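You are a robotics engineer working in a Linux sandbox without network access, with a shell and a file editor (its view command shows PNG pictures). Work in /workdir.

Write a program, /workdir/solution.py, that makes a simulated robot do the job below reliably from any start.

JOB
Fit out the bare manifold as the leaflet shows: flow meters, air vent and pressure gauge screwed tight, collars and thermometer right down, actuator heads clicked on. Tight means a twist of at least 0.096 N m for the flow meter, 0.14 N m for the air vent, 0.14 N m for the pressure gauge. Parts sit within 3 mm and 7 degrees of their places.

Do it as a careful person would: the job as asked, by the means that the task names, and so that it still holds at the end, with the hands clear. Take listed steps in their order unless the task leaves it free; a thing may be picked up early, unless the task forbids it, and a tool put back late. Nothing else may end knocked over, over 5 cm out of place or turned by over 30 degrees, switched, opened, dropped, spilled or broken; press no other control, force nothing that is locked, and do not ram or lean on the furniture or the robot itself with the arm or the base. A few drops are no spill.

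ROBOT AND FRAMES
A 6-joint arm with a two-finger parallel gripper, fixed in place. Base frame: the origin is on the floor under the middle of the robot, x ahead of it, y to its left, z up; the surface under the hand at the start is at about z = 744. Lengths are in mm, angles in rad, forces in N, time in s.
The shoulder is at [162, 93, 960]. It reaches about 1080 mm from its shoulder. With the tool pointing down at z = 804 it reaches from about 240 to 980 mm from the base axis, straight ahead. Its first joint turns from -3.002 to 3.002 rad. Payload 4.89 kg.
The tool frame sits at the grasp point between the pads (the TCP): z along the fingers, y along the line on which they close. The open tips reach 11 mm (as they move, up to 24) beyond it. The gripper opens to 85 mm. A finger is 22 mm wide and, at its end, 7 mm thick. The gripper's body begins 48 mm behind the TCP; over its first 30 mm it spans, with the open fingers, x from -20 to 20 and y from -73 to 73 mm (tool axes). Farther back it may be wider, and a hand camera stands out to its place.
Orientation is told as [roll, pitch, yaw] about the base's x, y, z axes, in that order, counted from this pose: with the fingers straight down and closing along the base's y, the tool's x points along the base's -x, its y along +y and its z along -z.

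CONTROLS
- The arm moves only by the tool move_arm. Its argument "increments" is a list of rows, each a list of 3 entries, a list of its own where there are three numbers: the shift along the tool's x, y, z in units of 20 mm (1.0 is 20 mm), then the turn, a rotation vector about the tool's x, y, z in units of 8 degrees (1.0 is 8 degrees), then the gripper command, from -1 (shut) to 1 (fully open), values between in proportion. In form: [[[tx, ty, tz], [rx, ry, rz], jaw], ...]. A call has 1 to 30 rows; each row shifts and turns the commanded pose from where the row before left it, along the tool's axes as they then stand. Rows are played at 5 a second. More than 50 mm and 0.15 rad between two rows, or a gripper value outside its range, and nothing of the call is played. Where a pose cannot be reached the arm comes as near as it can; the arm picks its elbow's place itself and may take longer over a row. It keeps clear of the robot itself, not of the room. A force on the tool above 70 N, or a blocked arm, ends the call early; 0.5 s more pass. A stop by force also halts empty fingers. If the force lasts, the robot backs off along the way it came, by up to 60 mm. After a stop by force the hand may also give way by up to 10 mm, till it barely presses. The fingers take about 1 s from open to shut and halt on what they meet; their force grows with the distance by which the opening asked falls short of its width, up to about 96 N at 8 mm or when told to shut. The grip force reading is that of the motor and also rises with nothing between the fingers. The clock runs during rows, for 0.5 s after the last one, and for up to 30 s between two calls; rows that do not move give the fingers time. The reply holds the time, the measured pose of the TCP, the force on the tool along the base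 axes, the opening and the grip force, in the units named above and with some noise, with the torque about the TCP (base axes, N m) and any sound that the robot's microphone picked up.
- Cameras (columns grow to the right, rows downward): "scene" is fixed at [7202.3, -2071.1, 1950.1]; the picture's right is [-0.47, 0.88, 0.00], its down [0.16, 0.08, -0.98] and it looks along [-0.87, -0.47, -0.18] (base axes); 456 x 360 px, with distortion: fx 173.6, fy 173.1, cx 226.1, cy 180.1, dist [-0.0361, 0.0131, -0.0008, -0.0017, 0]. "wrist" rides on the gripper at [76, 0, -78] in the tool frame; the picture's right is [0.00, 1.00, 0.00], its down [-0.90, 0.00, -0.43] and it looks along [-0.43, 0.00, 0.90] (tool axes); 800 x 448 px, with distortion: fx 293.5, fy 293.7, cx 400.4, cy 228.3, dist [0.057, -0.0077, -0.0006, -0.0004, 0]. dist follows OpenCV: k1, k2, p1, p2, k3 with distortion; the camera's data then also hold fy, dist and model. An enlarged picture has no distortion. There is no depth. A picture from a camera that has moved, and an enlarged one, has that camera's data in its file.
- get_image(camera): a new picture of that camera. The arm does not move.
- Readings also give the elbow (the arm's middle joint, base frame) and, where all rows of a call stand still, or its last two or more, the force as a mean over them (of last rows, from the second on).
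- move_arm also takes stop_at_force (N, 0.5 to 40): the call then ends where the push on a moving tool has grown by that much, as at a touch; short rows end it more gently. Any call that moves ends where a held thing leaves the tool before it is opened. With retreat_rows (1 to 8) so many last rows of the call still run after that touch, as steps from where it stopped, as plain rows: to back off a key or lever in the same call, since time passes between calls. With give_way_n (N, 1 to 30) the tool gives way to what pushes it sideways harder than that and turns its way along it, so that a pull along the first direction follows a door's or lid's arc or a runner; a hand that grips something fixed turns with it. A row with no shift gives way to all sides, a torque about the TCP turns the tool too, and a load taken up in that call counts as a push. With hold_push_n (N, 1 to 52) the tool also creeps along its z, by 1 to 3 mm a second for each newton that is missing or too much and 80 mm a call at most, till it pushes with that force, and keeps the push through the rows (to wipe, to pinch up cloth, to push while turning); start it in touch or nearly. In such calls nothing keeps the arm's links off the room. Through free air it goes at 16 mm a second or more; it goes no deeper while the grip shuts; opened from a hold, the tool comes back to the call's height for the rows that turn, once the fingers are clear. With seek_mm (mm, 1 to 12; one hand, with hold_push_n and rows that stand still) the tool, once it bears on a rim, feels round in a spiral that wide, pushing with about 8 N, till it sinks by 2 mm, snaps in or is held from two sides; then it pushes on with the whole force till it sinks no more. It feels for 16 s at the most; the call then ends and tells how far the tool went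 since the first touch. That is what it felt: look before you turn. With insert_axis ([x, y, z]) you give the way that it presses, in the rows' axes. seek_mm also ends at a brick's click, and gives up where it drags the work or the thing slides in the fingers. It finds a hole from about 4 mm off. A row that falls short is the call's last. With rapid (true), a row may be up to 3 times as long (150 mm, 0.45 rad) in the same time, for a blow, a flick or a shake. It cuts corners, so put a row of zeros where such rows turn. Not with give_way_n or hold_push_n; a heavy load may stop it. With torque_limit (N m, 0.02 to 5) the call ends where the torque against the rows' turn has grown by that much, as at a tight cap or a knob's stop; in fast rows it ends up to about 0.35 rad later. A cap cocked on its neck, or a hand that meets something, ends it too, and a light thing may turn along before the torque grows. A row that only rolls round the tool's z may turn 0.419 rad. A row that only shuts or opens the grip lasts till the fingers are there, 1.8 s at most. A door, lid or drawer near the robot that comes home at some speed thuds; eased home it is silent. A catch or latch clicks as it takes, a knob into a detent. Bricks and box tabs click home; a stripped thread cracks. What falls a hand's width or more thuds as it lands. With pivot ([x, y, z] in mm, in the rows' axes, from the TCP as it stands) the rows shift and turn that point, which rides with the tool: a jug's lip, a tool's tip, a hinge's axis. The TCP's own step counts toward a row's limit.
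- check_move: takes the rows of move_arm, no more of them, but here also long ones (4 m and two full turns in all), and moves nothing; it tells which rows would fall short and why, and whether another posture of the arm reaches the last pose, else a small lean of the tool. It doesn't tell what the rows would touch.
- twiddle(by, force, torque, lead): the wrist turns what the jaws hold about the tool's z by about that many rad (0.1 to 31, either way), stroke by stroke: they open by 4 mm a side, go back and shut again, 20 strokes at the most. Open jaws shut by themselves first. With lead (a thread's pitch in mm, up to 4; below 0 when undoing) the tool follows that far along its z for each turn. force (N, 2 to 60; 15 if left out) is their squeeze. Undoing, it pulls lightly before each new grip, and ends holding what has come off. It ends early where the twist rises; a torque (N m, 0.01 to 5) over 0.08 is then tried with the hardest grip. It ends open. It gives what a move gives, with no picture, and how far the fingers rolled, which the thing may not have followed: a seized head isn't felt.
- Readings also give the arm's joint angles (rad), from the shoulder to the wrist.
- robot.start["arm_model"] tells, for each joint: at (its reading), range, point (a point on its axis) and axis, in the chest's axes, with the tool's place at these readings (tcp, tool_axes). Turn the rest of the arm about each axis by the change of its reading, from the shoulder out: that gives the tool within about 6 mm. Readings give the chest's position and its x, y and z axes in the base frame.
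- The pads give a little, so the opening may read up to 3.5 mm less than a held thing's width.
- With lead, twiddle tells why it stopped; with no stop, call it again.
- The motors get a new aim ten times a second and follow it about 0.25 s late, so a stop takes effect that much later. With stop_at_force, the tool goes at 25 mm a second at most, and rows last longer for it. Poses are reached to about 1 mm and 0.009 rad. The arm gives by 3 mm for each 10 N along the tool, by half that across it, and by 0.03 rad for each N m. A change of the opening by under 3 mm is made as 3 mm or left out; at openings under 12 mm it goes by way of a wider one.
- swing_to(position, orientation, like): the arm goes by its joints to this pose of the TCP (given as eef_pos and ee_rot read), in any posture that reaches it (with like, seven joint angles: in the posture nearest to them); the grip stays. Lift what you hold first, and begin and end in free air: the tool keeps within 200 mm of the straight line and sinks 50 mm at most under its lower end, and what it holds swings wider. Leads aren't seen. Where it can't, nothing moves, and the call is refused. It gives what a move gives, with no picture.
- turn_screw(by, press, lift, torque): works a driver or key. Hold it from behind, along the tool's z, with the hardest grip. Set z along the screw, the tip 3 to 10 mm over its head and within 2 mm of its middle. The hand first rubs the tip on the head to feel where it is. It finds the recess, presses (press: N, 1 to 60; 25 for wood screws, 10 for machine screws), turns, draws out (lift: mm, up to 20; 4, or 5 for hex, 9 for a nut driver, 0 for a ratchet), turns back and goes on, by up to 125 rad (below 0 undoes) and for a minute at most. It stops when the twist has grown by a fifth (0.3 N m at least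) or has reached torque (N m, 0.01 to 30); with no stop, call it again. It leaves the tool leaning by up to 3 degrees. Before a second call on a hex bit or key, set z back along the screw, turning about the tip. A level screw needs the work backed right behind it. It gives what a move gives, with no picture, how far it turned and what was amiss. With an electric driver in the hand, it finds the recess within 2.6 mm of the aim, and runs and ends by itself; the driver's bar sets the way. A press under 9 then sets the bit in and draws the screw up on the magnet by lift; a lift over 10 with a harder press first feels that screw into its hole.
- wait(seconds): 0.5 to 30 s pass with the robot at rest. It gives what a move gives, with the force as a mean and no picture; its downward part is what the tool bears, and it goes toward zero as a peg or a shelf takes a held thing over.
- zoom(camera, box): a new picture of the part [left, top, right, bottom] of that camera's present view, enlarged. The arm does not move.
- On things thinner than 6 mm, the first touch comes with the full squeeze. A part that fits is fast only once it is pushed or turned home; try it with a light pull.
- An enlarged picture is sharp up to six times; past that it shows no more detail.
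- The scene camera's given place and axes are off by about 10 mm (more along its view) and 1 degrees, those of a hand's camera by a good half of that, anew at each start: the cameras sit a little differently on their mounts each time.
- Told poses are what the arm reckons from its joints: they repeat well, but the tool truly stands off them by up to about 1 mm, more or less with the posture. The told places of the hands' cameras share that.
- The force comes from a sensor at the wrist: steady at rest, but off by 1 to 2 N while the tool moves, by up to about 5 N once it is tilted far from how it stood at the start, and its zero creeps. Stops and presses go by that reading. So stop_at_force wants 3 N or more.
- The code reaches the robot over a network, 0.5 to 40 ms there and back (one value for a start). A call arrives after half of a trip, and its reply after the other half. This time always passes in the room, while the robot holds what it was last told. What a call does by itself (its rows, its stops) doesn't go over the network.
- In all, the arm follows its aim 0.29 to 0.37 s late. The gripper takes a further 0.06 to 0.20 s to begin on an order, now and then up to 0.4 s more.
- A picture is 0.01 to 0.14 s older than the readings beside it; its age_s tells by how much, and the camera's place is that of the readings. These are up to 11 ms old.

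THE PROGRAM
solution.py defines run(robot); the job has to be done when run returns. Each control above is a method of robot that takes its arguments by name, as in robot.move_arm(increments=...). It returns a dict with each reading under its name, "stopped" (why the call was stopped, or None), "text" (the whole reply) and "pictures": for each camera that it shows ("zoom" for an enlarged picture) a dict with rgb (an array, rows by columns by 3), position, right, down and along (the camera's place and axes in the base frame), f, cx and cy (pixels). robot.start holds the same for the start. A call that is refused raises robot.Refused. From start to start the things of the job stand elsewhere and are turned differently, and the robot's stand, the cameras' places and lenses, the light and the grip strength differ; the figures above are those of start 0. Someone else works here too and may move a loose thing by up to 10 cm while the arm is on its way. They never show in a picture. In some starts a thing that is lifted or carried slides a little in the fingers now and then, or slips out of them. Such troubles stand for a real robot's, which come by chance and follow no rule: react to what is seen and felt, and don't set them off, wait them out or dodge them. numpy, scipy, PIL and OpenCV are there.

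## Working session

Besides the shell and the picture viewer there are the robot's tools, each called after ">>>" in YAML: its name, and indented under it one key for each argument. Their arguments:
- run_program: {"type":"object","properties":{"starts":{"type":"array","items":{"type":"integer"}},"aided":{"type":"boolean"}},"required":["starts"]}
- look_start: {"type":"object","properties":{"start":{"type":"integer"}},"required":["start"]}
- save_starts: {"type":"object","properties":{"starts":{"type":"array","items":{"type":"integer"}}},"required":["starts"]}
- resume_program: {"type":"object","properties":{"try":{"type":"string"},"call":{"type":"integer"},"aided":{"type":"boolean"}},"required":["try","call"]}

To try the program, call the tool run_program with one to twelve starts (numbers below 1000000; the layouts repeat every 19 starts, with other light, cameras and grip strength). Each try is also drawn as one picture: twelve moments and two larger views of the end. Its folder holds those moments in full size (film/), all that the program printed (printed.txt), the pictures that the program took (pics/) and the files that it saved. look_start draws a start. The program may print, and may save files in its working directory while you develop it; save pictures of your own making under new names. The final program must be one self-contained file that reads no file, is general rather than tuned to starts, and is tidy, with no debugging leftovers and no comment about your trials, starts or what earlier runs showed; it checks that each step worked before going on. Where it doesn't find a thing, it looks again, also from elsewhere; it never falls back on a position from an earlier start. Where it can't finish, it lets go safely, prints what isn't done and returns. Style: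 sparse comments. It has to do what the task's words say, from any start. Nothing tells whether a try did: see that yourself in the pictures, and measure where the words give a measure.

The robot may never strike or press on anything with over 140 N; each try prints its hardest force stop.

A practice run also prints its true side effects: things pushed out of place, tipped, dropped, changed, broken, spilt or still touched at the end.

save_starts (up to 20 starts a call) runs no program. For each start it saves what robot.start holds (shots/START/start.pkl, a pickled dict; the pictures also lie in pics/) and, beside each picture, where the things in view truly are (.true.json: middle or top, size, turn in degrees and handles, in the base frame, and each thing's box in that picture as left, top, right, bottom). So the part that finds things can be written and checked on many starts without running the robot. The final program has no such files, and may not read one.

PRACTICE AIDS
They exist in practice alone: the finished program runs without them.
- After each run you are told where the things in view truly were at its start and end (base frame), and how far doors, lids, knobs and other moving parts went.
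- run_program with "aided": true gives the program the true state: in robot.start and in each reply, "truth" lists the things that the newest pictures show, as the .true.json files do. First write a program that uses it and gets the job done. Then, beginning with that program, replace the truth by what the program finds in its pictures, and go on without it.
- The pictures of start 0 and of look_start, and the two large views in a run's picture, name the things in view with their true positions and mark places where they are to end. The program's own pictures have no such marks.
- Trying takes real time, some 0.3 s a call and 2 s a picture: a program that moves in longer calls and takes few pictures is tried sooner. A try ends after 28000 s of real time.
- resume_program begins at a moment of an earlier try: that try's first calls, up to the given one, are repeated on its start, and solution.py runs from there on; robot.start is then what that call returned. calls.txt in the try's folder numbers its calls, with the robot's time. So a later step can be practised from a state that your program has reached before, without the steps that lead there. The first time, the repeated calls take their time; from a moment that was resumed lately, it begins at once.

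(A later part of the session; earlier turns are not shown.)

```bash
cd /workdir && cat src/d_fit.py src/e_hand.py
```

```text
# ---------------------------------------------------------------- matching shapes to pictures

def agreement(bodies, views, shifts=np.zeros((1, 3))):
    """How well edges, colours and a wood-coloured background bear the bodies out, for each shift."""
    sums, counts = np.zeros((2, 3, len(shifts)))
    for view, body in product(views, bodies):
        slide = view.project(np.r_[[body.middle], body.middle + shifts])
        slide = (slide[1:] - slide[0])[:, None]
        aspect = body.seen_from(view)
        on_edge, on_patch, beside = (view.project(p) + slide for p in (aspect.points, aspect.patches, aspect.beside))
        weights = aspect.weights * view.shows(on_edge), aspect.rarity * view.shows(on_patch), view.shows(beside)

        x, y = unit(view.project(aspect.points + aspect.directions) + slide[0] - on_edge[0]).T
        grain = cv2.remap(view.grain, on_edge, None, cv2.INTER_LINEAR)
        edges = (grain[..., 0] * (y * y - x * x) - grain[..., 1] * 2 * x * y) / 1000

        r, g, b = cv2.split(view.tones(on_patch))
        misfit = np.dstack([r - b, r - g, (r + g + b) / 3]) - aspect.colours[:, :3]
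        misfit[..., 2] -= np.average(misfit[..., 2], 1, weights[1] + 1e-9)[:, None]
        colours = 1 / (1 + (length(misfit / aspect.colours[:, 3:]) / 2) ** 4)

        r, g, b = cv2.split(view.tones(beside))
        background = np.clip((r - b) / .22, .3, 1)

        sums += [(w * value).sum(1) for w, value in zip(weights, (edges, colours, background))]
        counts += [w.sum(1) for w in weights]
    return sums / (counts + 5)


def fit(bodies, views, windows, freedom, axes=np.eye(3)):
    """Moves the bodies as one onto the edges that lie within the shrinking windows.

    `freedom` is how far they may go: shifts along the axes, turns about them, and growth.
    """
    freedom, total = np.array(freedom) + 1e-6, np.zeros(7)
    for window in windows:
        about = np.mean([b.middle for b in bodies], 0)
        rows, misses, trust = [np.zeros((0, 7))], [[]], [[]]
        for view, body in product(views, bodies):
            points, directions, weights = body.seen_from(view)[:3]
            normals = unit(np.cross(directions, points - view.place))
            step = length(body.middle - view.place) / view.focal[0] / 2
            reach = int(window / step) + 3
            line = step * np.arange(-reach, reach + 1)
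            comb = points[:, None] + line[:, None] * normals[:, None]
            pixels = [view.project(comb + k * directions[:, None]) for k in (0, -.8, .8)]
            value = np.exp(sum(view.tones(p) for p in pixels) / 3)
            change = length(value[:, 2:] - value[:, :-2])
            slope = change / value.mean((1, 2))[:, None] * np.exp(-.5 * (line[1:-1] / window) ** 2)
            crest = (change[:, 1:-1] >= change[:, :-2]) & (change[:, 1:-1] > change[:, 2:])
            i, k = np.arange(len(points)), (slope[:, 1:-1] * crest).argmax(1) + 1
            a, b, c = change[i, k - 1], change[i, k], change[i, k + 1]
            misses.append(line[k + 1] + step * np.clip((c - a) / (4 * b - 2 * a - 2 * c + 1e-6), -.5, .5))
            trust.append(weights * crest[i, k - 1] * view.shows(pixels[0])[i, k + 1]
                         * slope[i, k] ** 2 / (slope[i, k] ** 2 + .08 ** 2) / (.15 + step ** 2))
            rows.append(np.c_[normals @ axes, np.cross(points - about, normals) @ axes,
                              ((points - about) * normals).sum(1)])
        rows, misses, trust = np.vstack(rows), np.concatenate(misses), np.concatenate(trust)
        move = np.zeros(7)
        for slack in (1, .5, .3, .25, .25):
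            weighted = rows.T * trust / (1 + ((misses - rows @ move) / (slack * window + .1)) ** 2) / 8
            move = np.linalg.solve(weighted @ rows + np.diag(freedom ** -2), weighted @ misses - total / freedom ** 2)
        total += move
        bodies = [b.moved(axes @ move[:3], turn(axes @ move[3:6]), about, 1 + move[6]) for b in bodies]
    return bodies


def find_manifold(views, middle, reach, tables):
    """The best fitting set of mouths, from pairs of dark holes in light rims, and its score."""
    step, rise = 1.5, MOUTHS[0][3]
    grid = lattice([middle[0], middle[1], rise], reach, step)
    rim = ring(10.3 / step)
    best, table = np.zeros((2,) + grid.shape[:2], np.float32)
    for height in tables:
        holes = 0
        for view in views:
            pixels = view.project(grid + np.float32(height * UP))
            red, green, blue = cv2.split(view.tones(pixels))
            brass = np.clip(cv2.filter2D(green - blue, -1, rim / rim.sum()) / .4, 0, 1) ** 2
            holes = holes + np.clip(cv2.erode(red, rim) - blur(red, 1.5), 0, .6) * brass * view.shows(pixels)
        table[holes > best] = height
        best = np.maximum(best, holes)
    spots = peaks(blur(best, 1), 8, 14)
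    found, top = None, 0
    for (a, b), (i, j) in product(permutations(grid[spots] + table[spots][:, None] * UP, 2),
                                  ((0, 2), (0, 3), (1, 3), (0, 1))):
        scale = length(b - a) / (MOUTHS[j][1] - MOUTHS[i][1])
        if .85 < scale < 1.22 and abs(a[2] - b[2]) < 10:
            axes = turn(bearing(b - a) * UP)
            origin = (a + b) / 2 - scale * axes @ np.add(MOUTHS[i][1:], MOUTHS[j][1:]) / 2
            mouths = [Body(shape, origin + scale * axes @ place, UP, scale) for shape, *place in MOUTHS]
            score = np.prod(agreement(mouths, views)[:2])
            if score > .6 * top:
                mouths = fit(mouths, views, (3, 2), (5, 5, 5, 0, 0, .05, .03))
                score = np.prod(agreement(mouths, views)[:2])
                score *= np.any([v.shows(v.project([[m.foot for m in mouths]])) for v in views], 0).mean()
            if score > top:
                found, top = mouths, score
    return found, top


def best_views(views, point, count):
    showing = [v for v in views if v.shows(v.project(lattice(point, 12, 24))).all()]
    return sorted(showing, key=lambda v: angle(v.place - point, UP))[:count]


def standing_out(views, grid, radius, shape):
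    """How much a spot of this radius, in the colour of the part's mark, stands out at each grid point."""
    total, count = 0, .15
    for view in views:
        pixels = view.project(grid)
        weight = view.shows(pixels) * unit(np.float32(view.place) - grid)[..., 2] ** 3
        r, g, b = cv2.split(view.tones(pixels))
        warm = .6 if shape in (VENT, METER) else .3
        odd = np.clip((r - g - .45) / .3 if shape is COLLAR else 1.2 * (1 - (r - b) / warm), 0, 1)
        total, count = total + weight * odd, count + weight
    odd = np.float32(total / count)
    around = cv2.filter2D(odd, -1, ring(1.6 * radius + 2) / ring(1.6 * radius + 2).sum())
    return blur(odd, .45 * radius) ** 2 * np.maximum(blur(odd, .45 * radius) - around, 0) * (1 - around)


def settle(body, views, windows, judges=None):
    """The body fitted to the views and scored by the judges among them."""
    body = fit([body], views, windows, (6, 6, 6, .2, .2, .2, 0))[0]
    if body.shape is COLLAR and body.axis[2] < 0:
        body = replace(body, foot=body.top, axis=-body.axis)
    if angle(body.axis, UP) < (5 if body.shape is COLLAR else 2.5) * DEG:
        body = replace(body, foot=body.middle - UP * length(body.middle - body.foot), axis=UP)
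        body = fit([body], views, windows[-1:], (6, 6, 6, 0, 0, 0, 0))[0]
    return replace(body, score=np.prod(agreement([body], judges or views)))


def guesses_at(shape, scale, mark, lean, views):
    """The two best ways for a part to lie at this lean with its mark near the point."""
    shifts, tried = lattice([0, 0, 0], 10, 2).reshape(-1, 3), []
    for yaw in np.linspace(0, 2 * np.pi, 1 + int(15 * np.sin(lean)), endpoint=False):
        axis = heading(yaw, lean)
        body = Body(shape, mark - axis * scale * KINDS[shape].mark[0], axis, scale)
        score = np.prod(agreement([body], views, shifts), 0)
        tried.append(replace(body.moved(shifts[score.argmax()]), score=score.max()))
    return sorted(tried, key=lambda b: -b.score)[:2]


def mark_height(shape, lean):
    return KINDS[shape].mark[0] * np.cos(lean) - (shape.corners @ [-np.sin(lean), np.cos(lean)]).min()


def rest_guesses(body, views, scene):
    ground = scene.ground(body.at(KINDS[body.shape].mark[0])[None])[0]
    return [guess for lean in np.array(KINDS[body.shape].rests) * DEG for guess in
            guesses_at(body.shape, body.scale, ground + UP * body.scale * mark_height(body.shape, lean), lean, views)]


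def find_parts(shape, views, scene, middle, reach, fallen):
    """Likely places of this part about `middle`: in its block and, if `fallen`, anywhere else."""
    kind, step, scale = KINDS[shape], 3, scene.scale
    table = lattice([*middle[:2], scene.table], reach, step)
    rests = [(0, table + UP * kind.stored * scale)] if kind.stored else []
    rests += [(lean * DEG, scene.ground(table)) for lean in kind.rests if fallen]
    guesses = []
    for lean, ground in rests:
        marks = np.float32(ground + UP * scale * mark_height(shape, lean))
        marks = marks[peaks(standing_out(views, marks, kind.mark[1] / step, shape), 4, 80, .003)]
        for mark in marks[distance(marks, scene.fixtures) > 3][:14 if lean else 40]:
            guesses += guesses_at(shape, scale, mark, lean, best_views(views, mark, 3))
    return [settle(b, best_views(views, b.middle, 5), (4, 3, 2, 1.5))
            for b in sorted(guesses, key=lambda b: -b.score)[:30]]


def find_in_hand(body, view, axes):
    """The held body, which can only have slid and turned in the plane of the pads."""
    shifts = lattice([0, 0, 0], 15, 1.5).reshape(-1, 3)[:, [0, 2, 1]] @ axes.T
    grip, guesses = body.at(np.mean(KINDS[body.shape].grip[:2])), []
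    for swing in np.arange(-42, 43, 6) * DEG:
        guess = body.moved(0, turn(swing * axes[:, 1]), grip)
        score = np.prod(agreement([guess], [view], shifts)[:2], 0)
        guesses.append(replace(guess.moved(shifts[score.argmax()]), score=score.max()))
    fits = [fit([guess], [view], (2.5, 1.5, 1, .7), (3, .7, 3, 0, .15, 0, 0), axes)[0]
            for guess in [body] + sorted(guesses, key=lambda b: -b.score)[:4]]
    fits = [replace(b, score=np.prod(agreement([b], [view])[:2])) for b in [body] + fits]
    return max(fits, key=lambda b: b.score * (1 - .05 * min(length(b.foot - body.foot) + length(b.top - body.top), 4)))


# ---------------------------------------------------------------- the robot

SHOULDER = np.array([60., 0., 960.])
UPPER_ARM, FOREARM, SIDE_STEP, WRIST_LINK, HAND_LENGTH = 425., 392., 134., 100., 242.
GIVE = np.array([.15, .15, .3])  # mm per N along the tool's axes
OPEN = 85.


class Setback(Exception):
    """A step did not work out."""


@dataclass(eq=False)
class Pose:
    place: np.ndarray
    axes: np.ndarray

    def shifted(self, shift):
        return Pose(self.place + shift, self.axes)

    def backed(self, by):
        return self.shifted(-by * self.axes[:, 2])

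    def turned(self, by, about):
        return Pose(about + turn(by) @ (self.place - about), turn(by) @ self.axes)

    def carries(self, held):
        """A body given in tool axes, in the base frame."""
        return held.moved(self.place, self.axes)

    def bringing(self, held, target):
        """The pose nearest to this one at which the held body coincides with the target."""
        now = self.axes @ held.axis
        axes = turn(unit(np.cross(now, target.axis + 1e-7)) * angle(now, target.axis)) @ self.axes
        return Pose(target.foot - axes @ held.foot, axes)

    @property
    def tilt(self):
        return angle(self.axes[:, 2], -UP)

    @cached_property
    def wrist(self):
        """The wrist's middle, the arm's sideways direction, and the fifth joint's axis."""
        middle = self.place - HAND_LENGTH * self.axes[:, 2]
        out = (middle - SHOULDER)[:2]
        side = heading(bearing(out) + np.arccos(min(1, SIDE_STEP / length(out))))
        return middle, side, unit(np.cross(self.axes[:, 2], side))

    @property
    def roll(self):
        """The last joint's angle."""
        return np.arctan2(self.wrist[2] @ self.axes[:, 1], -self.wrist[2] @ self.axes[:, 0])

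    @property
    def in_reach(self):
        middle, side, link = self.wrist
        return (215 < length(middle - WRIST_LINK * link - SIDE_STEP * side - SHOULDER) < UPPER_ARM + FOREARM - 6
                and abs(self.roll) < 2.95 and abs(side @ self.axes[:, 2]) < .9)

    def toward(self, other, share):
        """A pose on the way to the other; the last joint goes the way that its limits allow."""
        z, goal = self.axes[:, 2], other.axes[:, 2]
        pose = Pose(self.place + share * (other.place - self.place),
                    turn(unit(np.cross(z, goal)) * angle(z, goal) * share) @ self.axes)
        return pose.turned(pose.axes[:, 2] * (self.roll + share * (other.roll - self.roll) - pose.roll), pose.place)

    def way_to(self, other, stride, swing=.13):
        count = int(max(length(other.place - self.place) / stride,
                        length(rotvec(self.axes.T @ other.axes)) / swing)) + 1
        while True:
            way = [self.toward(other, (k + 1) / count) for k in range(count)]
            if count > 99 or all(length(rotvec(a.axes.T @ b.axes)) <= swing for a, b in zip([self] + way, way)):
                return way
            count += 1 + count // 8


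def tip_reach(gap):
    """How far the fingertips stand beyond the TCP at this opening."""
    return np.sqrt(57.15 ** 2 - (gap / 2 - 6) ** 2) - 33


def finger_boxes(gap):
    """Opposite corners, in tool axes, of boxes that hold the fingers and their links."""
    y, tip = gap / 2, tip_reach(gap)
    finger = np.array([[(-11, y, tip - 14), (11, y + 9, tip)],
                       [(-11, y, tip - 38), (11, y + 16, tip - 14)],
                       [(-14, y + 1, tip - 52), (14, y + 31, tip - 38)],
                       [(-20, min(y, 12), -90), (20, max(y + 31, 64), tip - 52)]])
    return np.r_[finger, finger * [1, -1, 1]]


def box_points(a, b, spacing):
    lines = [np.linspace(p, q, int(abs(q - p) / spacing) + 2) for p, q in zip(a, b)]
    points = np.array(list(product(*lines)))
    return points[((points == a) | (points == b)).any(1)]


@lru_cache(maxsize=None)
def hand_points(gap):
    """Points on the hand in tool axes, and the room that each wants."""
    y, tip = gap / 2, tip_reach(gap)
    pads = [(x * (8 if back == 0 else 11), side * (y + out * (7 + back / 4.2)), tip - back)
            for x, side, out, back in product((-1, -.5, 0, .5, 1), (-1, 1), (0, 1), (0, 3, 9, 16, 23, 30, 38))]
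    boxes = [*finger_boxes(gap)[[2, 3, 6, 7]], [(-20, -12, -60), (20, 12, -48)],
             [(64, -24, -125), (104, 24, -70)], [(-67, -26, -128), (64, 26, -69)]]
    body = [box_points(a, b, 15) for a, b in boxes]
    body.append([43 * heading(a * DEG) - back * UP for a in range(0, 360, 24) for back in range(72, 210, 19)])
    points = np.vstack([pads] + body)
    return points, np.where(np.arange(len(points)) < len(pads), 1.3, 5.)


def arm_points(pose):
    """Balls that cover the wrist and the forearm."""
    middle, side, link = pose.wrist
    knee = middle - WRIST_LINK * link
    end = knee - SIDE_STEP * side
    span = length(end - SHOULDER)
    ahead = (end - SHOULDER) / span
    along = (UPPER_ARM ** 2 - FOREARM ** 2 + span ** 2) / (2 * span)
    elbow = SHOULDER + along * ahead + np.sqrt(max(UPPER_ARM ** 2 - along ** 2, 0)) * np.cross(ahead, side)
    points = np.vstack([np.linspace(middle - 18 * pose.axes[:, 2], knee - 18 * link, 4),
                        np.linspace(knee, end, 4), np.linspace(end, elbow, 9)])
    return points, np.full(len(points), 58.)


class Arm:
    """Moves the tool. Rows build on the commanded pose, so that pose is tracked as `aim`."""

    def __init__(self, robot):
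        self.robot, self.reading = robot, robot.start
        self.opening, self.force_zero, self.clicked = OPEN, np.zeros(3), False
        self.anchor()

    @property
    def pose(self):
        axes = Rotation.from_euler('xyz', self.reading['ee_rot']).as_matrix() @ pointing(0)
        return Pose(np.array(self.reading['eef_pos'], float), axes)

    @property
    def gap(self):
        return self.reading['finger_gap']

    @property
    def force(self):
        return self.reading['contact_force'] - self.force_zero

    @property
    def twist(self):
        return self.reading['torque'][2]

    def anchor(self):
        self.aim, self.checks = self.pose, 0

    def tare(self):
        self.force_zero = np.array(self.reading['contact_force'], float)

    def rest(self):
        self.reading = self.robot.wait(seconds=.5)

    def play(self, poses, **options):
        """One row for each pose; returns why the arm stopped early, if it did."""
        for k in range(0, len(poses), 30):
            rows = []
            for pose in poses[k:k + 30]:
                rows.append([((pose.place - self.aim.place) @ self.aim.axes / 20).tolist(),
                             (rotvec(self.aim.axes.T @ pose.axes) / (8 * DEG)).round(9).tolist(),
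                             2 * self.opening / OPEN - 1])
                self.aim = pose
            self.reading = self.robot.move_arm(increments=rows, **options)
            self.clicked |= bool(re.search('heard:.*(snap|click)', self.reading['text']))
            if self.reading['stopped'] or 'hold_push_n' in options:
                self.anchor()
                return self.reading['stopped']
        return None

    def move(self, *stops, stride=40.):
        """Through free air; raises unless the last stop is reached."""
        for _ in range(2):
            way = [self.aim]
            for stop in stops:
                way += way[-1].way_to(stop, stride) + [stop]
            stopped = self.play(way[1:])
            if stopped:
                raise Setback(stopped)
            off, twist = self.pose.place - self.aim.place, rotvec(self.pose.axes @ self.aim.axes.T)
            if length(off) < 1.6 and length(twist) < .02:
                self.checks = min(self.checks + 1, 6)
                self.aim = self.aim.shifted(off / self.checks).turned(twist / self.checks, self.aim.place)
                return
            self.anchor()
            if length(off) > 20:
                break
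            stops = stops[-1:]
        raise Setback('the arm fell short of its pose')

    def feel(self, goal, force, stride=4.):
        """Slowly to the goal; tells whether something was touched on the way."""
        return bool(self.play(self.aim.way_to(goal, stride) + [goal], stop_at_force=force))

    def bear_down(self, force):
        """One step toward pressing straight down with this force and with none to the sides."""
        step = self.aim.axes @ (GIVE * ((self.force - force * UP) @ self.aim.axes))
        goal = self.aim.shifted(step)
        self.play(self.aim.way_to(goal, 2.5) + [goal])

    def roll(self, by, pace, lead=0., **options):
        start = self.aim
        angles = np.linspace(0, by, int(abs(by) / pace) + 2)[1:]
        return self.play([start.turned(a * start.axes[:, 2], start.place).backed(-lead * a / (2 * np.pi))
                          for a in angles], **options)

    def grip(self, opening):
        self.opening = float(np.clip(opening, 0, OPEN))
        self.play([self.aim])

    def can_follow(self, *stops):
        """Asks the robot, which knows its own body, whether it gets through these poses."""
        way = [self.aim]
        for stop in stops:
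            way += way[-1].way_to(stop, 250, .7)
        rows = [[((b.place - a.place) @ a.axes / 20).tolist(), (rotvec(a.axes.T @ b.axes) / (8 * DEG)).tolist(),
                 2 * self.opening / OPEN - 1] for a, b in zip(way, way[1:])]
        return len(rows) <= 30 and not self.robot.check_move(increments=rows).get('would fall short')
```

```bash
cd /workdir && cat src/f_scene.py src/g_plan.py
```

```text
# ---------------------------------------------------------------- what is on the table

class Scene:
    def __init__(self, mouths):
        self.mouths, self.scale = mouths, mouths[0].scale
        self.axes = turn(bearing(mouths[3].foot - mouths[0].foot) * UP)
        self.origin = mouths[1].foot - self.scale * MOUTHS[1][3] * UP
        self.table = self.origin[2]
        self.board = self.box((-172, -148, -20), (172, 54, 18))
        self.fixtures = [self.board, self.box((-176, -18, 0), (140, 18, 101)),
                         self.box((-176, -114, 0), (140, -78, 75))] + [m.solids[0] for m in mouths]
        self.stand, self.blocks, self.loose, self.fitted = [], {}, [], []

    def at(self, *place):
        return self.origin + self.scale * self.axes @ place

    def box(self, low, high):
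        return self.at(*np.add(low, high) / 2), self.axes, self.scale * np.subtract(high, low) / 2, False

    def find_stand(self, points):
        """The leaflet: a sheet full of print that leans back by about 30 degrees on a prop."""
        height = points[:, 2] - self.table
        points = points[(height > 8) & (height < 320) & (length(points - self.origin) < 550)
                        & (distance(points, self.fixtures) > 15)]
        if len(points) < 20:
            return
        trios = points[np.random.default_rng(0).integers(len(points), size=(3, 3000))]
        normals = unit(np.cross(trios[1] - trios[0], trios[2] - trios[0]))
        within = abs(normals @ points.T - (normals * trios[0]).sum(1)[:, None]) < 3
        within &= (abs(abs(normals[:, 2]) - .5) < .08)[:, None]
        best = within.sum(1).argmax()
        axes = frame(normals[best] * np.sign(normals[best, 2]), UP)
        away = axes[:, 1] * np.sign(trios[0, best] @ axes[:, 1])
        sheet = np.array(sorted(points[within[best]], key=away.dot)).reshape(-1, 3)
        sheet = max(np.split(sheet, 1 + np.flatnonzero(np.diff(sheet @ away) > 50)), key=len)
        if len(sheet) < 15:
            return
        base = sheet[0] + 200 * away - axes[:, 0] * (sheet[0, 2] - self.table) / axes[2, 0]
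        level = frame(UP, axes[:, 0])
        self.stand = [(base + 160 * axes[:, 0], axes, np.array([165, 240, 4]), False),
                      (base + 175 * level[:, 0], level, np.array([30, 240, 280]), False)]

    def seat(self, shape, mouth):
        return Body(shape, self.mouths[mouth].at(-KINDS[shape].sunk), UP, self.scale)

    def solids(self, skip=None):
        parts = [solid for b in self.loose + self.fitted if b is not skip for solid in b.solids]
        return self.fixtures + self.stand + list(self.blocks.values()) + parts

    def ground(self, grid):
        """The points let down onto the table, the board or a block."""
        grid = np.array(grid)
        grid[..., 2] = self.table
        for middle, axes, half, _ in [self.board, *self.blocks.values()]:
            grid[(abs((grid - middle) @ axes) < half)[..., :2].all(-1), 2] = middle[2] + half[2]
        return grid

    def lacking(self, shape):
        return len(KINDS[shape].mouths) - sum(b.shape is shape for b in self.loose + self.fitted)

    def admit(self, guesses):
        """Takes the best guesses that leave each other room, and the blocks that they stand in."""
        for body in sorted(guesses, key=lambda b: -b.score):
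            others = self.fixtures + [s for b in self.loose + self.fitted for s in b.solids]
            core = (body.skin + body.middle) / 2
            if body.score > .2 and self.lacking(body.shape) and distance(core, others).min() > 2:
                self.loose.append(body)
        stored = {shape: [b.foot for b in self.loose if b.shape is shape and b.axis[2] > .98
                          and abs(b.foot[2] - self.table - KINDS[shape].stored * self.scale) < 4]
                  for shape in (METER, GAUGE, VENT)}
        if len(stored[METER]) == 3:
            a, b = max(combinations(stored[METER], 2), key=lambda pair: length(pair[0] - pair[1]))
            self.blocks[METER] = self.block((a + b) / 2, b)
        if stored[GAUGE] and stored[VENT]:
            self.blocks[GAUGE] = self.block(stored[GAUGE][0], stored[VENT][0])

    def block(self, middle, toward):
        return (np.r_[middle[:2], self.table], frame(UP, toward - middle),
                self.scale * np.array([101, 21.5, 29]), False)


# ---------------------------------------------------------------- planning

@lru_cache(maxsize=None)
def holds(shape, scale):
    """Ways to hold a part, as (cost, slant of its axis from the tool's, the part in tool axes)."""
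    kind = KINDS[shape]
    low, high, radius = scale * np.array(kind.grip)
    tip = tip_reach(2 * radius)
    found = [(.3 * k, 0, Body(shape, UP * (tip + scale * height), -UP, scale)) for k, height in enumerate(kind.tips)]
    for slant, side in product((20, 30, 40, 45, 50, 60, 75, 90, 110, 130, 135), (-1, 1)):
        axis = heading(0, (180 - side * slant) * DEG)
        for across, depth in ((0, 15), (0, 10), (0, 6.5), (3.5, 7), (6, 5), (6.5, 4)):
            middle = np.array([across * np.sign(axis[0] * axis[2]), 0, tip - depth])
            line = middle + np.arange(low - high, high - low)[:, None] / 2 * axis
            contact = ((abs(line[:, 0]) < 9) & (line[:, 2] < tip - 2)).sum() / 2
            found.append(((slant / 45) ** 2 + 4 / contact + across / 20, side * slant,
                          Body(shape, middle - axis * (low + high) / 2, axis, scale)))
    return found


def spins(held, target, count=24):
    """Tool poses in reach, all round the target's axis, at which the held part is on the target."""
    base = frame(target.axis, UP if abs(target.axis[2]) < .999 else target.foot)
    for spin in np.linspace(0, 2 * np.pi, count, endpoint=False):
        axes = base @ turn(spin * UP) @ frame(held.axis, UP if held.axis[2] > -.999 else heading(0)).T
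        if axes[2, 2] < -np.cos(62 * DEG):
            pose = Pose(target.foot - axes @ held.foot, axes)
            if pose.in_reach:
                yield pose


def strain(pose):
    return .8 * (pose.tilt / (45 * DEG)) ** 2 + .04 * pose.roll ** 2 + 3 * pose.axes[2, 1] ** 2


def width(body):
    return 2 * KINDS[body.shape].grip[2] * body.scale


def cheapest(options, room):
    """Yields (cost, ...) options in order, with little room counted as a cost and none as a bar."""
    ready = []
    for option in sorted(options, key=lambda o: o[0]) + [(np.inf,)]:
        ready.sort(key=lambda r: -r[0])
        while ready and ready[-1][0] <= option[0]:
            yield ready.pop()[1]
        spare = room(*option[1:]) if len(option) > 1 else -1
        if spare > 0:
            ready.append((option[0] + .08 * max(8 - spare, 0), option[1:]))


class Planner:
    HOVER = 55.

    def __init__(self, arm, scene):
        self.arm, self.scene = arm, scene

    def room(self, poses, gap, held=None, skip=None):
        """The least spare room between the robot, with what it holds, and the things on the table."""
        solids, least = self.scene.solids(skip), np.inf
        middles, sizes = np.array([s[0] for s in solids]), np.array([length(s[2]) for s in solids])
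        hand, wanted = hand_points(round(gap))
        if held:
            hand, wanted = np.r_[hand, held.skin], np.r_[wanted, np.zeros(len(held.skin))]
        for pose in poses:
            if not pose.in_reach:
                return -1
            points, (balls, radii) = pose.place + hand @ pose.axes.T, arm_points(pose)
            least = min(least, 4 * (points[:, 2] - wanted - self.scene.table).min())
            if least > 0:
                near = length(middles - pose.backed(60).place) < sizes + 170
                least = min(least, (distance(points, [solids[0], *compress(solids, near)]) - wanted).min(),
                            (distance(balls, self.scene.fixtures + self.scene.stand) - radii).min())
            if least <= 0:
                break
        return least

    def route(self, goal, held=None, onward=()):
        """Stops on the lowest way to the goal that keeps clear of everything; None if there is none."""
        start, gap = self.arm.aim, width(held) if held else self.arm.opening
        wanted = min(18, self.room([start], gap, held) - 1, self.room([goal], gap, held) - 1)
        front = self.scene.at(0, -130, 0)
        for height, detour in product(self.scene.table + np.array([0, 140, 190, 240, 290, 360]), (False, True)):
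            a, b = (p.shifted(UP * max(height - p.place[2], 0)) for p in (start, goal))
            middle = a.toward(b, .5)
            stops = [a, Pose(np.r_[front[:2], middle.place[2]], middle.axes), b] if detour else [a, b]
            stops = [p for p in stops if min(length(p.place - start.place), length(p.place - goal.place)) > 1] + [goal]
            way = (p for a, b in zip([start] + stops, stops) for p in a.way_to(b, 25, .25))
            if all(self.room([p], gap, held) > max(wanted, 0)
                   or (wanted < 0 and length(p.place[:2] - start.place[:2]) < 1) for p in way):
                if self.arm.can_follow(*stops, *onward):
                    return stops
        return None

    def placings(self, held, target, gap, skip=None):
        """Poses that put the held part on the target, with room to come down and to draw back."""
        def room(pose):
            return self.room([pose, pose.backed(30), pose.shifted(25 * UP), pose.shifted(70 * UP)], gap, skip=skip)
        return (pose for pose, in cheapest([(strain(p), p) for p in spins(held, target)], room))

    def grasps(self, body, target):
        """(Pose, hold, opening); those from which the part can go straight to the target come first."""
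        options, direct = [], {}
        for cost, slant, held in holds(body.shape, body.scale):
            for pose in spins(held, body):
                if slant not in direct:
                    direct[slant] = slant == 0 or any(self.placings(held, target, width(body) + 6, body))
                extra = strain(pose) + (0 if direct[slant] else 2)
                options += [(cost + extra + dearer, pose, held, width(body) + spare)
                            for spare, dearer in ((16, 0), (8, .25))]

        def room(pose, held, opening):
            return min(self.room([pose, pose.backed(20), pose.backed(self.HOVER)], opening, skip=body),
                       self.room([pose, pose.shifted(40 * UP)], width(body), skip=body))
        return cheapest(options, room)

    def lay_downs(self, held, spots):
        """(Pose, resting body) for putting the held part on a free spot of the table."""
        options, shape = [], held.shape
        for (rank, spot), lean in product(enumerate(spots), {*KINDS[shape].lays, 50, 0}):
            cost = lean / 40 + .1 * rank + (0 if lean in KINDS[shape].lays else 9 - lean / 15)
            low = (shape.corners @ [-np.sin(lean * DEG), np.cos(lean * DEG)]).min()
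            for yaw in np.arange(-90, 91, 30) * DEG if lean else [0]:
                axis = heading(bearing(-spot) + yaw, lean * DEG)
                foot = np.r_[(spot - axis * shape.height / 2)[:2], self.scene.table - low * held.scale]
                body = Body(shape, foot, axis, held.scale)
                options += [(cost + strain(p), p, body) for p in spins(held, body)]
        return cheapest(options, lambda pose, _: self.room([pose, pose.backed(40), pose.shifted(40 * UP)],
                                                           width(held) + 12))

    def sweep(self, pose, gap):
        """The first pose and the angle of the longest free turn about the tool's own axis."""
        step = 10 * DEG
        poses = [pose.turned(pose.axes[:, 2] * (k * step - pose.roll), pose.place) for k in range(-16, 17)]
        runs = [list(run) for free, run in groupby(poses, lambda p: self.room([p], gap) > 2) if free]
        if not runs or len(max(runs, key=len)) < 4:
            raise Setback('no room to turn the part')
        run = max(runs, key=len)
        return run[0], (len(run) - 1) * step
```

```bash
cd /workdir && cat src/h_job.py src/z_debug.py
```

```text
# ---------------------------------------------------------------- the job

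class Fitter:
    def __init__(self, robot):
        self.robot, self.arm, self.camera = robot, Arm(robot), Camera()
        self.scene = self.planner = self.held = self.lost_at = None
        self.first_picture, self.first_pose = robot.start['pictures']['wrist'], self.arm.pose
        self.eye = (self.first_picture['position'] - self.first_pose.place) @ self.first_pose.axes
        self.overviews, self.bare_spots = [], []

    # ------------------------------------------------------------ looking

    def view(self, picture):
        pose = self.arm.pose
        corners = np.array([list(product(*box.T)) for box in finger_boxes(self.arm.gap)])
        return View(picture, self.camera, pose.place + corners @ pose.axes.T)

    def look(self):
        self.arm.rest()
        return self.view(self.robot.get_image(camera='wrist')['pictures']['wrist'])

    def zoom(self, point, radius):
        self.arm.rest()
        pose, first = self.arm.pose, View(self.first_picture, self.camera, None)
        point = self.first_pose.place + self.first_pose.axes @ ((point - pose.place) @ pose.axes)
        size = np.array(first.rgb.shape[1::-1])
        half = size * min(radius * first.focal[0] / length(point - first.place) / size[1], .5)
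        middle = np.clip(first.project(point), half, size - half)
        box = np.r_[middle - half, middle + half].round().astype(int).tolist()
        return self.view(self.robot.zoom(camera='wrist', box=box)['pictures']['zoom'])

    def vantage(self, point, away, yaw, tilt):
        """A pose that shows the point clear of the fingers; yaw counts from facing away from the base."""
        axes = pointing(bearing(point - SHOULDER) + yaw * DEG, tilt * DEG)
        return Pose(point - axes @ (away * heading(np.pi, 11 * DEG) + self.eye), axes)

    def go(self, *choices):
        """Goes to the first of these poses that there is a clear way to; tells whether there was one."""
        for goal in choices:
            if self.planner:
                clear = self.planner.room([goal], self.arm.gap, self.held) > 10
                stops = clear and self.planner.route(goal, self.held)
            else:
                stops = goal.in_reach and self.arm.can_follow(goal) and [goal]
            if stops:
                self.arm.move(*stops)
                return True
        return False

    def look_round(self, point, away, angles=((-55, 10), (0, -18), (55, 10))):
        return [self.look() for yaw, tilt in angles
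                if self.go(*(self.vantage(point, away + more, yaw, tilt + lean)
                             for more, lean in ((0, 0), (60, 0), (30, 12), (30, -12), (60, 25))))]

    def sightings(self):
        """Yields rough finds of the manifold, going on to wherever the most brass and wood shows."""
        grid = lattice([300, 0, ROUGH_TABLE_HEIGHT + 40], 700, 20)
        untried = (abs(length(grid[..., :2]) - 570) < 130) & (grid[..., 0] > 150)
        yellow, spot = np.zeros(untried.shape, np.float32), self.arm.pose.place
        while untried.any():
            if self.go(Pose(np.r_[spot[:2], ROUGH_TABLE_HEIGHT + 390], pointing(bearing(spot)))):
                view = self.look()
                mouths, score = find_manifold([view], spot, 500, [ROUGH_TABLE_HEIGHT])
                if score > .25:
                    yield mouths
                pixels = view.project(grid)
                red, green, blue = cv2.split(np.exp(view.tones(pixels)))
                yellow = np.maximum(yellow, (np.minimum(red, green) - blue) * view.shows(pixels))
            untried &= length((grid - spot)[..., :2]) > 170
            promise = np.where(untried, blur(yellow, 3) - length(grid - spot) / 300, -np.inf)
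            spot = grid.reshape(-1, 3)[promise.argmax()].astype(float)

    def survey(self):
        """Finds the manifold, calibrates the camera on the way, and lists the loose parts."""
        for mouths in self.sightings():
            rough = Scene(mouths)
            middle = rough.at(0, -45, 100)
            ends = sorted((rough.at(x, -45, 0) for x in (-310, 330)), key=lambda p: length(p - self.arm.pose.place))
            views, close = self.look_round(ends[0], 440), []
            views += self.look_round(rough.at(0, -45, 0), 460, ((35, 0), (0, 20), (-35, 0)))
            for yaw, tilt in ((-60, 20), (0, -20), (60, 20)):
                if self.go(self.vantage(middle, 310, yaw, tilt), self.vantage(middle, 310, yaw, tilt / 2)):
                    views.append(self.look())
                    close.append(self.zoom(middle, 115))
            views += self.look_round(ends[1], 440, ((55, 10), (0, -18), (-55, 10)))
            self.camera.balance(views)
            points = self.camera.calibrate(views)
            mouths, score = find_manifold(best_views(views, middle, 5), middle, 220,
                                          ROUGH_TABLE_HEIGHT + np.arange(-36, 37, 4))
            if score > .3:
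                self.scene = Scene(fit(mouths, close, (2, 1.5, 1), (5, 5, 5, 0, 0, .05, .03)))
                self.scene.find_stand(points)
                self.planner, self.overviews = Planner(self.arm, self.scene), views
                self.scene.admit([body for shape, end in product(KINDS, ends) for body in
                                  find_parts(shape, views, self.scene, end, 340, not KINDS[shape].twist)])
                self.bare_spots = [b.middle for b in self.scene.loose]
                return
        raise Setback('the manifold is nowhere to be seen')

    def search(self, shape, point, reach=240):
        """Looks afresh at the surroundings of the point, for this part above all."""
        point = np.r_[point[:2], self.scene.table]
        self.arm.grip(OPEN)
        views = self.look_round(point, 370, ((-60, 12), (0, -20), (60, 12), (0, 15)))
        if len(views) < 2:
            return
        self.overviews = views + [v for v in self.overviews if length((v.place - point)[:2]) > 250][:9]
        before = self.scene.loose
        self.scene.loose = [b for b in before if length(b.middle - point) > reach - 50]
        self.scene.admit([body for other in KINDS if self.scene.lacking(other) for body in
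                          find_parts(other, views, self.scene, point, reach, other is shape or not KINDS[other].twist)])
        self.scene.admit([b for b in before if b.shape is not shape])

    def close_looks(self, body):
        close = [self.zoom(body.middle, 60) for yaw, tilt in ((-35, 12), (35, -2))
                 if self.go(*(self.vantage(body.middle, away, yaw, tilt + lean)
                              for away, lean in ((240, 0), (300, 0), (300, 12), (300, -15), (380, 5), (320, 28))))]
        if not close:
            raise Setback('no place to look at the part from')
        return close

    def inspect(self, body):
        """The body as two close looks show it, with those looks; None if it is not there."""
        close = self.close_looks(body)
        guesses = [body] + rest_guesses(body, close, self.scene)
        views = close + best_views(self.overviews, body.middle, 3)
        best = max((settle(g, views, (4, 3, 2, 1.5, 1), close) for g in guesses), key=lambda b: b.score)
        return (best if best.score > .25 else None), close

    def locate(self, shape):
        """A loose part of this shape, seen from close by."""
        places = [self.scene.at(x, y, 0) for x, y in
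                  ((330, -60), (-330, -40), (0, -110), (380, 170), (520, -60), (0, 60), (-380, 170))]
        if shape in (METER, COLLAR):
            places.insert(0, places.pop(1))
        if self.lost_at is not None:
            self.search(shape, self.lost_at)
            self.lost_at = None
        for _ in range(len(places) + 4):
            known = [b for b in self.scene.loose if b.shape is shape]
            if known:
                old = max(known, key=lambda b: distance(b.skin, self.scene.solids(b)).min())
                body, close = self.inspect(old)
                self.scene.loose.remove(old)
                if body:
                    self.scene.loose.append(body)
                    return body, close
                self.search(shape, old.middle)
                self.scene.loose = [b for b in self.scene.loose
                                    if b.shape is not shape or length(b.middle - old.middle) > 4]
            elif places:
                self.search(shape, places.pop(0))
        raise Setback('the part is nowhere to be seen')

    # ------------------------------------------------------------ handling

    @property
    def holding(self):
        return bool(self.held) and self.arm.gap > max(self.arm.opening + 1.2, 5)

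    def check_hold(self):
        if not self.holding:
            raise Setback('the part has left the fingers')

    def take(self, held):
        self.arm.grip(width(held) - 4.5 if held.shape is COLLAR else 0)
        self.held = held
        if not self.holding or not width(held) - 5 < self.arm.gap < 2.2 * held.shape.radius * held.scale + 1:
            self.held = None
            raise Setback('the fingers did not get the part')

    def pick(self, body, close, target):
        """Takes the part up, after a last look from just before it."""
        for pose, held, opening in islice(self.planner.grasps(body, target), 25):
            stops = self.planner.route(pose.backed(Planner.HOVER), onward=[pose, pose.shifted(40 * UP)])
            if stops:
                break
        else:
            raise Setback('the part cannot be reached')
        self.arm.opening = opening
        self.arm.move(*stops)
        view = self.zoom(body.middle, 50)
        fresh = settle(body, close + [view], (2, 1.5, 1), [view])
        if fresh.score < .2 or length(fresh.middle - body.middle) > 3:
            raise Setback('the part is no longer where it was')
        pose = pose.bringing(held, fresh)
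        if self.arm.feel(pose, 7) and length(self.arm.pose.place - pose.place) > 2.5:
            raise Setback('the fingers met something')
        self.take(held)
        self.scene.loose.remove(body)
        self.arm.move(pose.shifted(40 * UP), stride=10)

    def look_at_held(self):
        """Measures how the part now sits in the fingers; tells whether it has slid."""
        view = self.zoom(self.arm.pose.carries(self.held).middle, 55)
        self.check_hold()
        pose = self.arm.pose
        seen = find_in_hand(pose.carries(self.held), view, pose.axes)
        if seen.score < .2:
            raise Setback('the part is not seen between the fingers')
        seen = seen.moved(-pose.place).moved(0, pose.axes.T)
        slid = length(seen.foot - self.held.foot) > 1.8 or angle(seen.axis, self.held.axis) > 3 * DEG
        if slid:
            self.held = seen
        return slid

    def ease(self):
        for _ in range(4):
            if length(self.arm.force) > 7:
                self.arm.bear_down(2)

    def let_go(self, spare):
        """Opens the fingers by this much and draws them back."""
        self.arm.grip(max(self.arm.gap + spare * (self.arm.gap > self.arm.opening + 1.2), self.arm.opening))
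        self.held = None
        self.arm.anchor()
        self.arm.move(self.arm.aim.backed(65), stride=14)

    def lay_down(self):
        """Puts the held part on the freest spot among those where the table is known to be."""
        scene = self.scene
        known = np.array(self.bare_spots + [scene.at(x, y, 0) for x in (-172, 172) for y in (-148, 54)])
        grid = lattice(scene.origin + 15 * UP, 600, 10)
        free = np.minimum(distance(grid.reshape(-1, 3), scene.solids()).reshape(grid.shape[:2]), 75)
        inside = -(ConvexHull(known[:, :2]).equations @ np.dstack([grid[..., :2], 1 + 0 * free])[..., None]).max((2, 3))
        merit = np.float32((free + np.minimum(inside, 30) / 2 - abs(length(grid[..., :2]) - 660) / 15 + 50)
                           * (inside > 0) * (free > 35))
        for pose, body in islice(self.planner.lay_downs(self.held, grid[peaks(merit, 3, 4)].astype(float)), 20):
            stops = self.planner.route(pose.shifted(25 * UP), self.held, [pose])
            if stops:
                self.arm.move(*stops, stride=30)
                self.arm.feel(pose.shifted(-2 * UP), 4, 2)
                scene.loose.append(body)
                self.let_go(12)
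                return
        raise Setback('no free spot to put the part down')

    def bring(self, target, mouth):
        """Carries the held part to just above its place; tells whether it is held fit for that."""
        lift = mouth.foot[2] - target.foot[2] + 14 + (66 * target.scale if target.shape is COLLAR else 0)
        for _ in range(4):
            self.check_hold()
            for pose in islice(self.planner.placings(self.held, target, width(target) + 6), 8):
                if KINDS[target.shape].twist and pose.tilt < 4 * DEG:
                    pose = self.planner.sweep(pose, width(target) + 12)[0].bringing(self.held, target)
                stops = self.planner.route(pose.shifted(lift * UP), self.held, [pose])
                if stops:
                    break
            else:
                return False
            self.arm.move(*stops, stride=30)
            if not self.look_at_held():
                break
        return True

    # ------------------------------------------------------------ fitting

    def height_over(self, target):
        return self.arm.pose.carries(self.held).foot[2] - target.foot[2]

    def enter(self, target, mouth):
        """Lowers the held part until it has found its way in."""
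        self.arm.tare()
        goal = self.arm.aim.bringing(self.held, target)
        entered = mouth.foot[2] - target.foot[2] - KINDS[target.shape].entry
        if self.height_over(target) > 45:
            self.arm.feel(goal.shifted(16 * UP), 5, 4)
        for _ in range(3):
            self.arm.feel(goal.shifted(-1.5 * UP), 5, 1.8)
            self.check_hold()
            if self.height_over(target) > entered:
                self.arm.play([self.arm.aim] * 4, hold_push_n=9, seek_mm=4,
                              insert_axis=(-self.arm.aim.axes[2]).tolist())
                self.check_hold()
            if self.height_over(target) < entered:
                return
            goal = self.arm.aim.shifted(-UP * self.height_over(target))
        raise Setback('the part does not go in')

    def stroke(self, span, free, twist):
        """Turns by up to `span`, briskly for the first `free` of it; returns the twist at the end."""
        arm = self.arm
        idle, end = arm.twist, arm.aim.roll + span
        stopped = free > 0 and arm.roll(min(free, span), .4, LEAD, torque_limit=1.2 * twist)
        if not stopped and free < span:
            arm.roll(end - arm.aim.roll, .12, LEAD, torque_limit=1.2 * twist)
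        for _ in range(10):
            if arm.twist - idle < 2 * twist and arm.aim.roll < end - .03:
                arm.roll(.05, .1)
        return arm.twist - idle

    def screw_in(self, target, height):
        """Turns the part stroke by stroke until it takes well over the twist that it needs."""
        arm, kind, opening = self.arm, KINDS[target.shape], width(target) + 12
        turned, free, took = 0., (height - .8) * 2 * np.pi / LEAD, [0.]
        while turned < 40:
            held = holds(target.shape, target.scale)[0 if turned < 22 else len(kind.tips) - 1][2]
            seated = Pose(target.foot, pointing(bearing(target.foot))).bringing(held, target)
            start, span = self.planner.sweep(seated, opening)
            start = start.shifted(max(height - LEAD * turned / (2 * np.pi), 0) * UP)
            if self.held:
                self.ease()
            arm.grip(opening)
            if self.held and arm.aim.tilt < 4 * DEG:
                arm.roll(start.roll - arm.aim.roll, .4)
            else:
                if self.held:
                    self.let_go(0)
                self.hover(start.shifted(70 * UP), target.moved(height * UP))
            arm.move(start, stride=10)
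            self.take(held)
            arm.tare()
            took.append(self.stroke(span, min(free, 14.5) - turned, kind.twist))
            turned += max(arm.pose.roll - start.roll, .5)
            if took[-1] > 2 * kind.twist or min(took[-2:]) > 1.4 * kind.twist:
                return True
        return False

    def push_home(self, target):
        """Presses the held part down as hard as the grip bears, until it is home."""
        self.arm.tare()
        for force in (12, 22, 32, 40, 46, 52):
            self.arm.bear_down(min(force, .8 * self.arm.reading['grasp_force']))
            self.check_hold()
            if self.arm.clicked or self.height_over(target) < (-2.5 if target.shape is HEAD else 2):
                return

    def hover(self, pose, beneath):
        """Goes to the pose, minding the part beneath it."""
        self.scene.fitted.append(beneath)
        stops = self.planner.route(pose)
        self.scene.fitted.remove(beneath)
        if not stops:
            raise Setback('no way to the part')
        self.arm.move(*stops)

    def come_over(self, held, body, gap):
        """Returns the pose for holding a part on the manifold that way, having gone above it."""
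        self.arm.grip(gap)
        for pose in self.planner.placings(held, body, gap):
            self.hover(pose.shifted(70 * UP), body)
            return pose
        raise Setback('no room at the part')

    def press_head(self, target, height):
        """Presses a head that stands on its valve with the fingertips until it clicks."""
        radius, shoulder = target.scale * np.array(HEAD_SHOULDER)
        pressed = Body(HEAD, UP * (tip_reach(2 * radius) + shoulder), -UP, target.scale)
        pose = self.come_over(pressed, target.moved(height * UP), 2 * radius)
        self.arm.tare()
        self.arm.move(pose.shifted(8 * UP), stride=12)
        self.arm.feel(pose.shifted(-(height + 3) * UP), 5, 1.8)
        for force in (14, 26, 36, 44, 50, 55, 58, 60, 60):
            if not self.arm.clicked and self.arm.pose.place[2] > pose.place[2] - height - 4:
                self.arm.bear_down(force)
        self.arm.move(pose.shifted(35 * UP), stride=8)

    def seen_over(self, target, views):
        """How far above its seat the views show the part; None if it is not on its mouth."""
        shifts = np.arange(-3, 14, .5)[:, None] * UP
        body = target.moved(shifts[np.prod(agreement([target], views, shifts)[:2], 0).argmax()])
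        body = fit([body], views, (1.5, 1), (.3, .3, 4, 0, 0, 0, 0))[0]
        return body.foot[2] - target.foot[2] if np.prod(agreement([body], views)[:2]) > .2 else None

    def finish(self, target, mouth, height):
        """Makes fast a part that has entered its mouth, and lets go; tells whether that worked."""
        if KINDS[target.shape].twist:
            fast = self.screw_in(target, height)
        else:
            if not self.held and target.shape is HEAD:
                self.press_head(target, height)
                return True
            if not self.held:
                held = holds(target.shape, target.scale)[0][2]
                self.arm.feel(self.come_over(held, target.moved(height * UP), width(target) + 10), 7)
                self.take(held)
                self.enter(target, mouth)
            self.push_home(target)
            fast = self.arm.clicked or target.shape is not HEAD
        self.ease()
        self.let_go(7)
        return fast

    def recover(self, target, entered):
        """Gets the hand clear after a setback; returns the part's height if it is on its mouth."""
        self.arm.anchor()
        if self.holding and not entered:
            self.arm.move(self.arm.aim.shifted(25 * UP), stride=8)
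            return None
        if self.held:
            self.lost_at = self.arm.pose.place
        near = length((self.arm.pose.place - target.foot)[:2]) < 60
        if self.held or self.arm.pose.place[2] < self.scene.table + 190:
            self.let_go(8)
        return self.seen_over(target, self.close_looks(target)) if near or entered else None

    def fit_part(self, shape, index):
        """Fits one part, starting afresh after each setback."""
        target, mouth = self.scene.seat(shape, index), self.scene.mouths[index]
        height, trouble, misses = None, None, 0
        self.arm.clicked = False
        for _ in range(12):
            try:
                if trouble:
                    height, trouble = self.recover(target, height is not None), None
                if height is None:
                    misses = misses + 1 if self.held else 0
                    if not self.held:
                        self.pick(*self.locate(shape), target)
                    if misses > 1 or not self.bring(target, mouth):
                        self.lay_down()
                        continue
                    self.enter(target, mouth)
                    height = self.height_over(target)
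                fast = self.finish(target, mouth, height)
                height = self.seen_over(target, [self.zoom(target.middle, 55)])
                if height is None or height > 2:
                    height = self.seen_over(target, self.close_looks(target))
                if height is None:
                    self.lost_at = target.foot
                elif fast and height < 2.2:
                    self.scene.fitted.append(target)
                    return
            except (Setback, self.robot.Refused) as setback:
                trouble = setback
        raise Setback(trouble or 'the part does not sit right')

    def withdraw(self):
        """Puts down whatever is still held and takes the hand up and away."""
        if self.holding:
            try:
                self.lay_down()
            except Setback:
                self.arm.anchor()
                self.arm.feel(Pose(np.r_[self.arm.aim.place[:2], self.scene.table], self.arm.aim.axes), 4)
                self.let_go(10)
        place = self.arm.aim.place
        self.go(*(Pose(np.r_[spot[:2], self.scene.table + 320], pointing(bearing(spot)))
                  for spot in (place, self.scene.at(0, -130, 0))))


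def run(robot):
    fitter = Fitter(robot)
    steps = [(shape, index) for shape, kind in KINDS.items() for index in kind.mouths]
    try:
        try:
            fitter.survey()
            while steps:
                fitter.fit_part(*steps[0])
                steps.pop(0)
        finally:
            if fitter.planner:
                fitter.withdraw()
    except (Setback, robot.Refused) as setback:
        print('Stopped:', setback)
    print('Not done: ' + ', '.join(KINDS[shape].name for shape, _ in steps) if steps else 'The manifold is fitted out.')


# ================= development logging
import pickle, time, traceback
np.set_printoptions(precision=1, suppress=True, linewidth=220)
cv2.setNumThreads(1)
_LOG = open('log.txt', 'w'); _PICS = []; _PK = open('log.pkl', 'wb'); _S = dict(n=0, truth=[], f=None)
def say(*a):
    f = _S['f']
    print('%4d %6.1f' % (_S['n'], f.arm.reading['clock'] if f else 0), *a, file=_LOG, flush=True)
def _d(x):
    if isinstance(x, Body):
        s = '<%s %s lean %.0f az %.0f s%.2f' % (KINDS[x.shape].name.split()[-1] if x.shape in KINDS else 'mouth', x.middle, angle(x.axis, UP) / DEG, bearing(x.axis) / DEG, x.score)
        T = [t for t in _S['truth'] if x.shape in KINDS and t['name'].endswith(KINDS[x.shape].name)]
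        if T and x.score:
            t = min(T, key=lambda t: length(t['centre'] - x.middle)); s += ' err %s tilt %s' % (x.middle - t['centre'], t['tilt'])
        return s + '>'
    if isinstance(x, Shape): return KINDS[x].name
    if isinstance(x, Pose): return '(%s tilt %.0f roll %.0f)' % (x.place, x.tilt / DEG, x.roll / DEG)
    if isinstance(x, View): return 'V%d' % x.no
    if isinstance(x, (list, tuple)): return '[' + ' '.join(_d(y) for y in x) + ']'
    if isinstance(x, float): return '%.2f' % x
    return str(x).replace('\n', '')
def _wrap(owner, name, args=True):
    fn = getattr(owner, name) if owner else globals()[name]
    def w(*a, **k):
        t = time.process_time(); sh = _d(a[1:] if owner else a[:1]) if args else ''
        if name in 'survey search pick lay_down bring enter press_head push_home fit_part recover withdraw'.split(): say('>', name, sh)
        try: r = fn(*a, **k)
        except Exception as e:
            say('!!', name, e)
            if not hasattr(e, 'told'): e.told = 1; print(_S['n'], name, str(e)[:50])
            raise
        if r is not None and name not in ('bring', 'look_at_held') or name == 'seen_over': say('<', name, _d(r), 'cpu %.1f' % (time.process_time() - t))
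        return r
    setattr(owner, name, w) if owner else globals().__setitem__(name, w)
for _n in 'survey search inspect pick look_at_held lay_down bring enter screw_in stroke push_home press_head seen_over finish fit_part recover withdraw'.split():
    if hasattr(Fitter, _n): _wrap(Fitter, _n, _n in ('search', 'inspect', 'fit_part'))
_wrap(None, 'find_in_hand', False)
_admit = Scene.admit
def admit(self, g):
    _admit(self, g)
    for b in self.loose: say('   ', _d(b))
Scene.admit = admit
_view = Fitter.view
def view(self, pic):
    v = _view(self, pic); v.no = len(_PICS); q = dict(pic); q['rgb'] = cv2.imencode('.png', pic['rgb'])[1]
    h = self.held
    _PICS.append(0); pickle.dump(dict(name='', pic=q, p=self.arm.pose.place, R=self.arm.pose.axes, gap=self.arm.gap, truth=_S['last'], call=_S['n'], held=h and (KINDS[h.shape].name, h.foot, h.axis)), _PK); _PK.flush()
    say('  pic', v.no)
    return v
Fitter.view = view
class _Robot:
    def __init__(s, r): s.r = r; s.start = r.start; s.Refused = r.Refused
    def __getattr__(s, name):
        def call(**k):
            r = getattr(s.r, name)(**k); _S['n'] += 1
            if name in ('zoom', 'get_image'):
                _S['last'] = r.get('truth')
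                for t in r.get('truth') or []:
                    _S['truth'] = [u for u in _S['truth'] if u['name'] != t['name'] or length(np.array(u['centre']) - t['centre']) > 25] + [t]
            if name == 'move_arm':
                extra = [l.replace('the force on the tool changed by as much as was asked', 'FORCE').replace('the torque grew by the amount asked', 'TORQUE').split('; the command')[0][:110] for l in r['text'].split('\n') if not l.startswith(('clock', 'eef_pos', 'ee_rot', 'contact_force:', 'torque', 'finger_gap', 'grasp_force', 'joint', 'elbow', 'chest', 'mean'))]
                say('      mv', len(k['increments']), *['%s=%.2g' % (a[:6], b) for a, b in k.items() if np.isscalar(b)], r['eef_pos'], 'q6 %.2f' % r['joint angles'][-1], 'F', np.array(r['contact_force']) - _S['f'].arm.force_zero, 'Tz', r['torque'][2], 'gap', r['finger_gap'], round(r['grasp_force']), *extra)
            if name == 'check_move' and r.get('would fall short'): say('      short', str(r['would fall short'])[:150])
            return r
        return call
_init = Fitter.__init__
def init(self, robot):
    _init(self, robot); _S['f'] = self
Fitter.__init__ = init
_run = run
def run(robot):
    try: _run(_Robot(robot))
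    except Exception: say(traceback.format_exc()); print(traceback.format_exc()[-300:])
    f = _S['f']; sc = f.scene
    if sc: pickle.dump(dict(cam=f.camera.__dict__, o=sc.origin, A=sc.axes, s=sc.scale, stand=sc.stand), open('cal.pkl', 'wb'))
    import resource
    print('fitted', len(sc.fitted) if sc else None, 'cpu', round(time.process_time()), 'MB', resource.getrusage(0).ru_maxrss // 1024)
```

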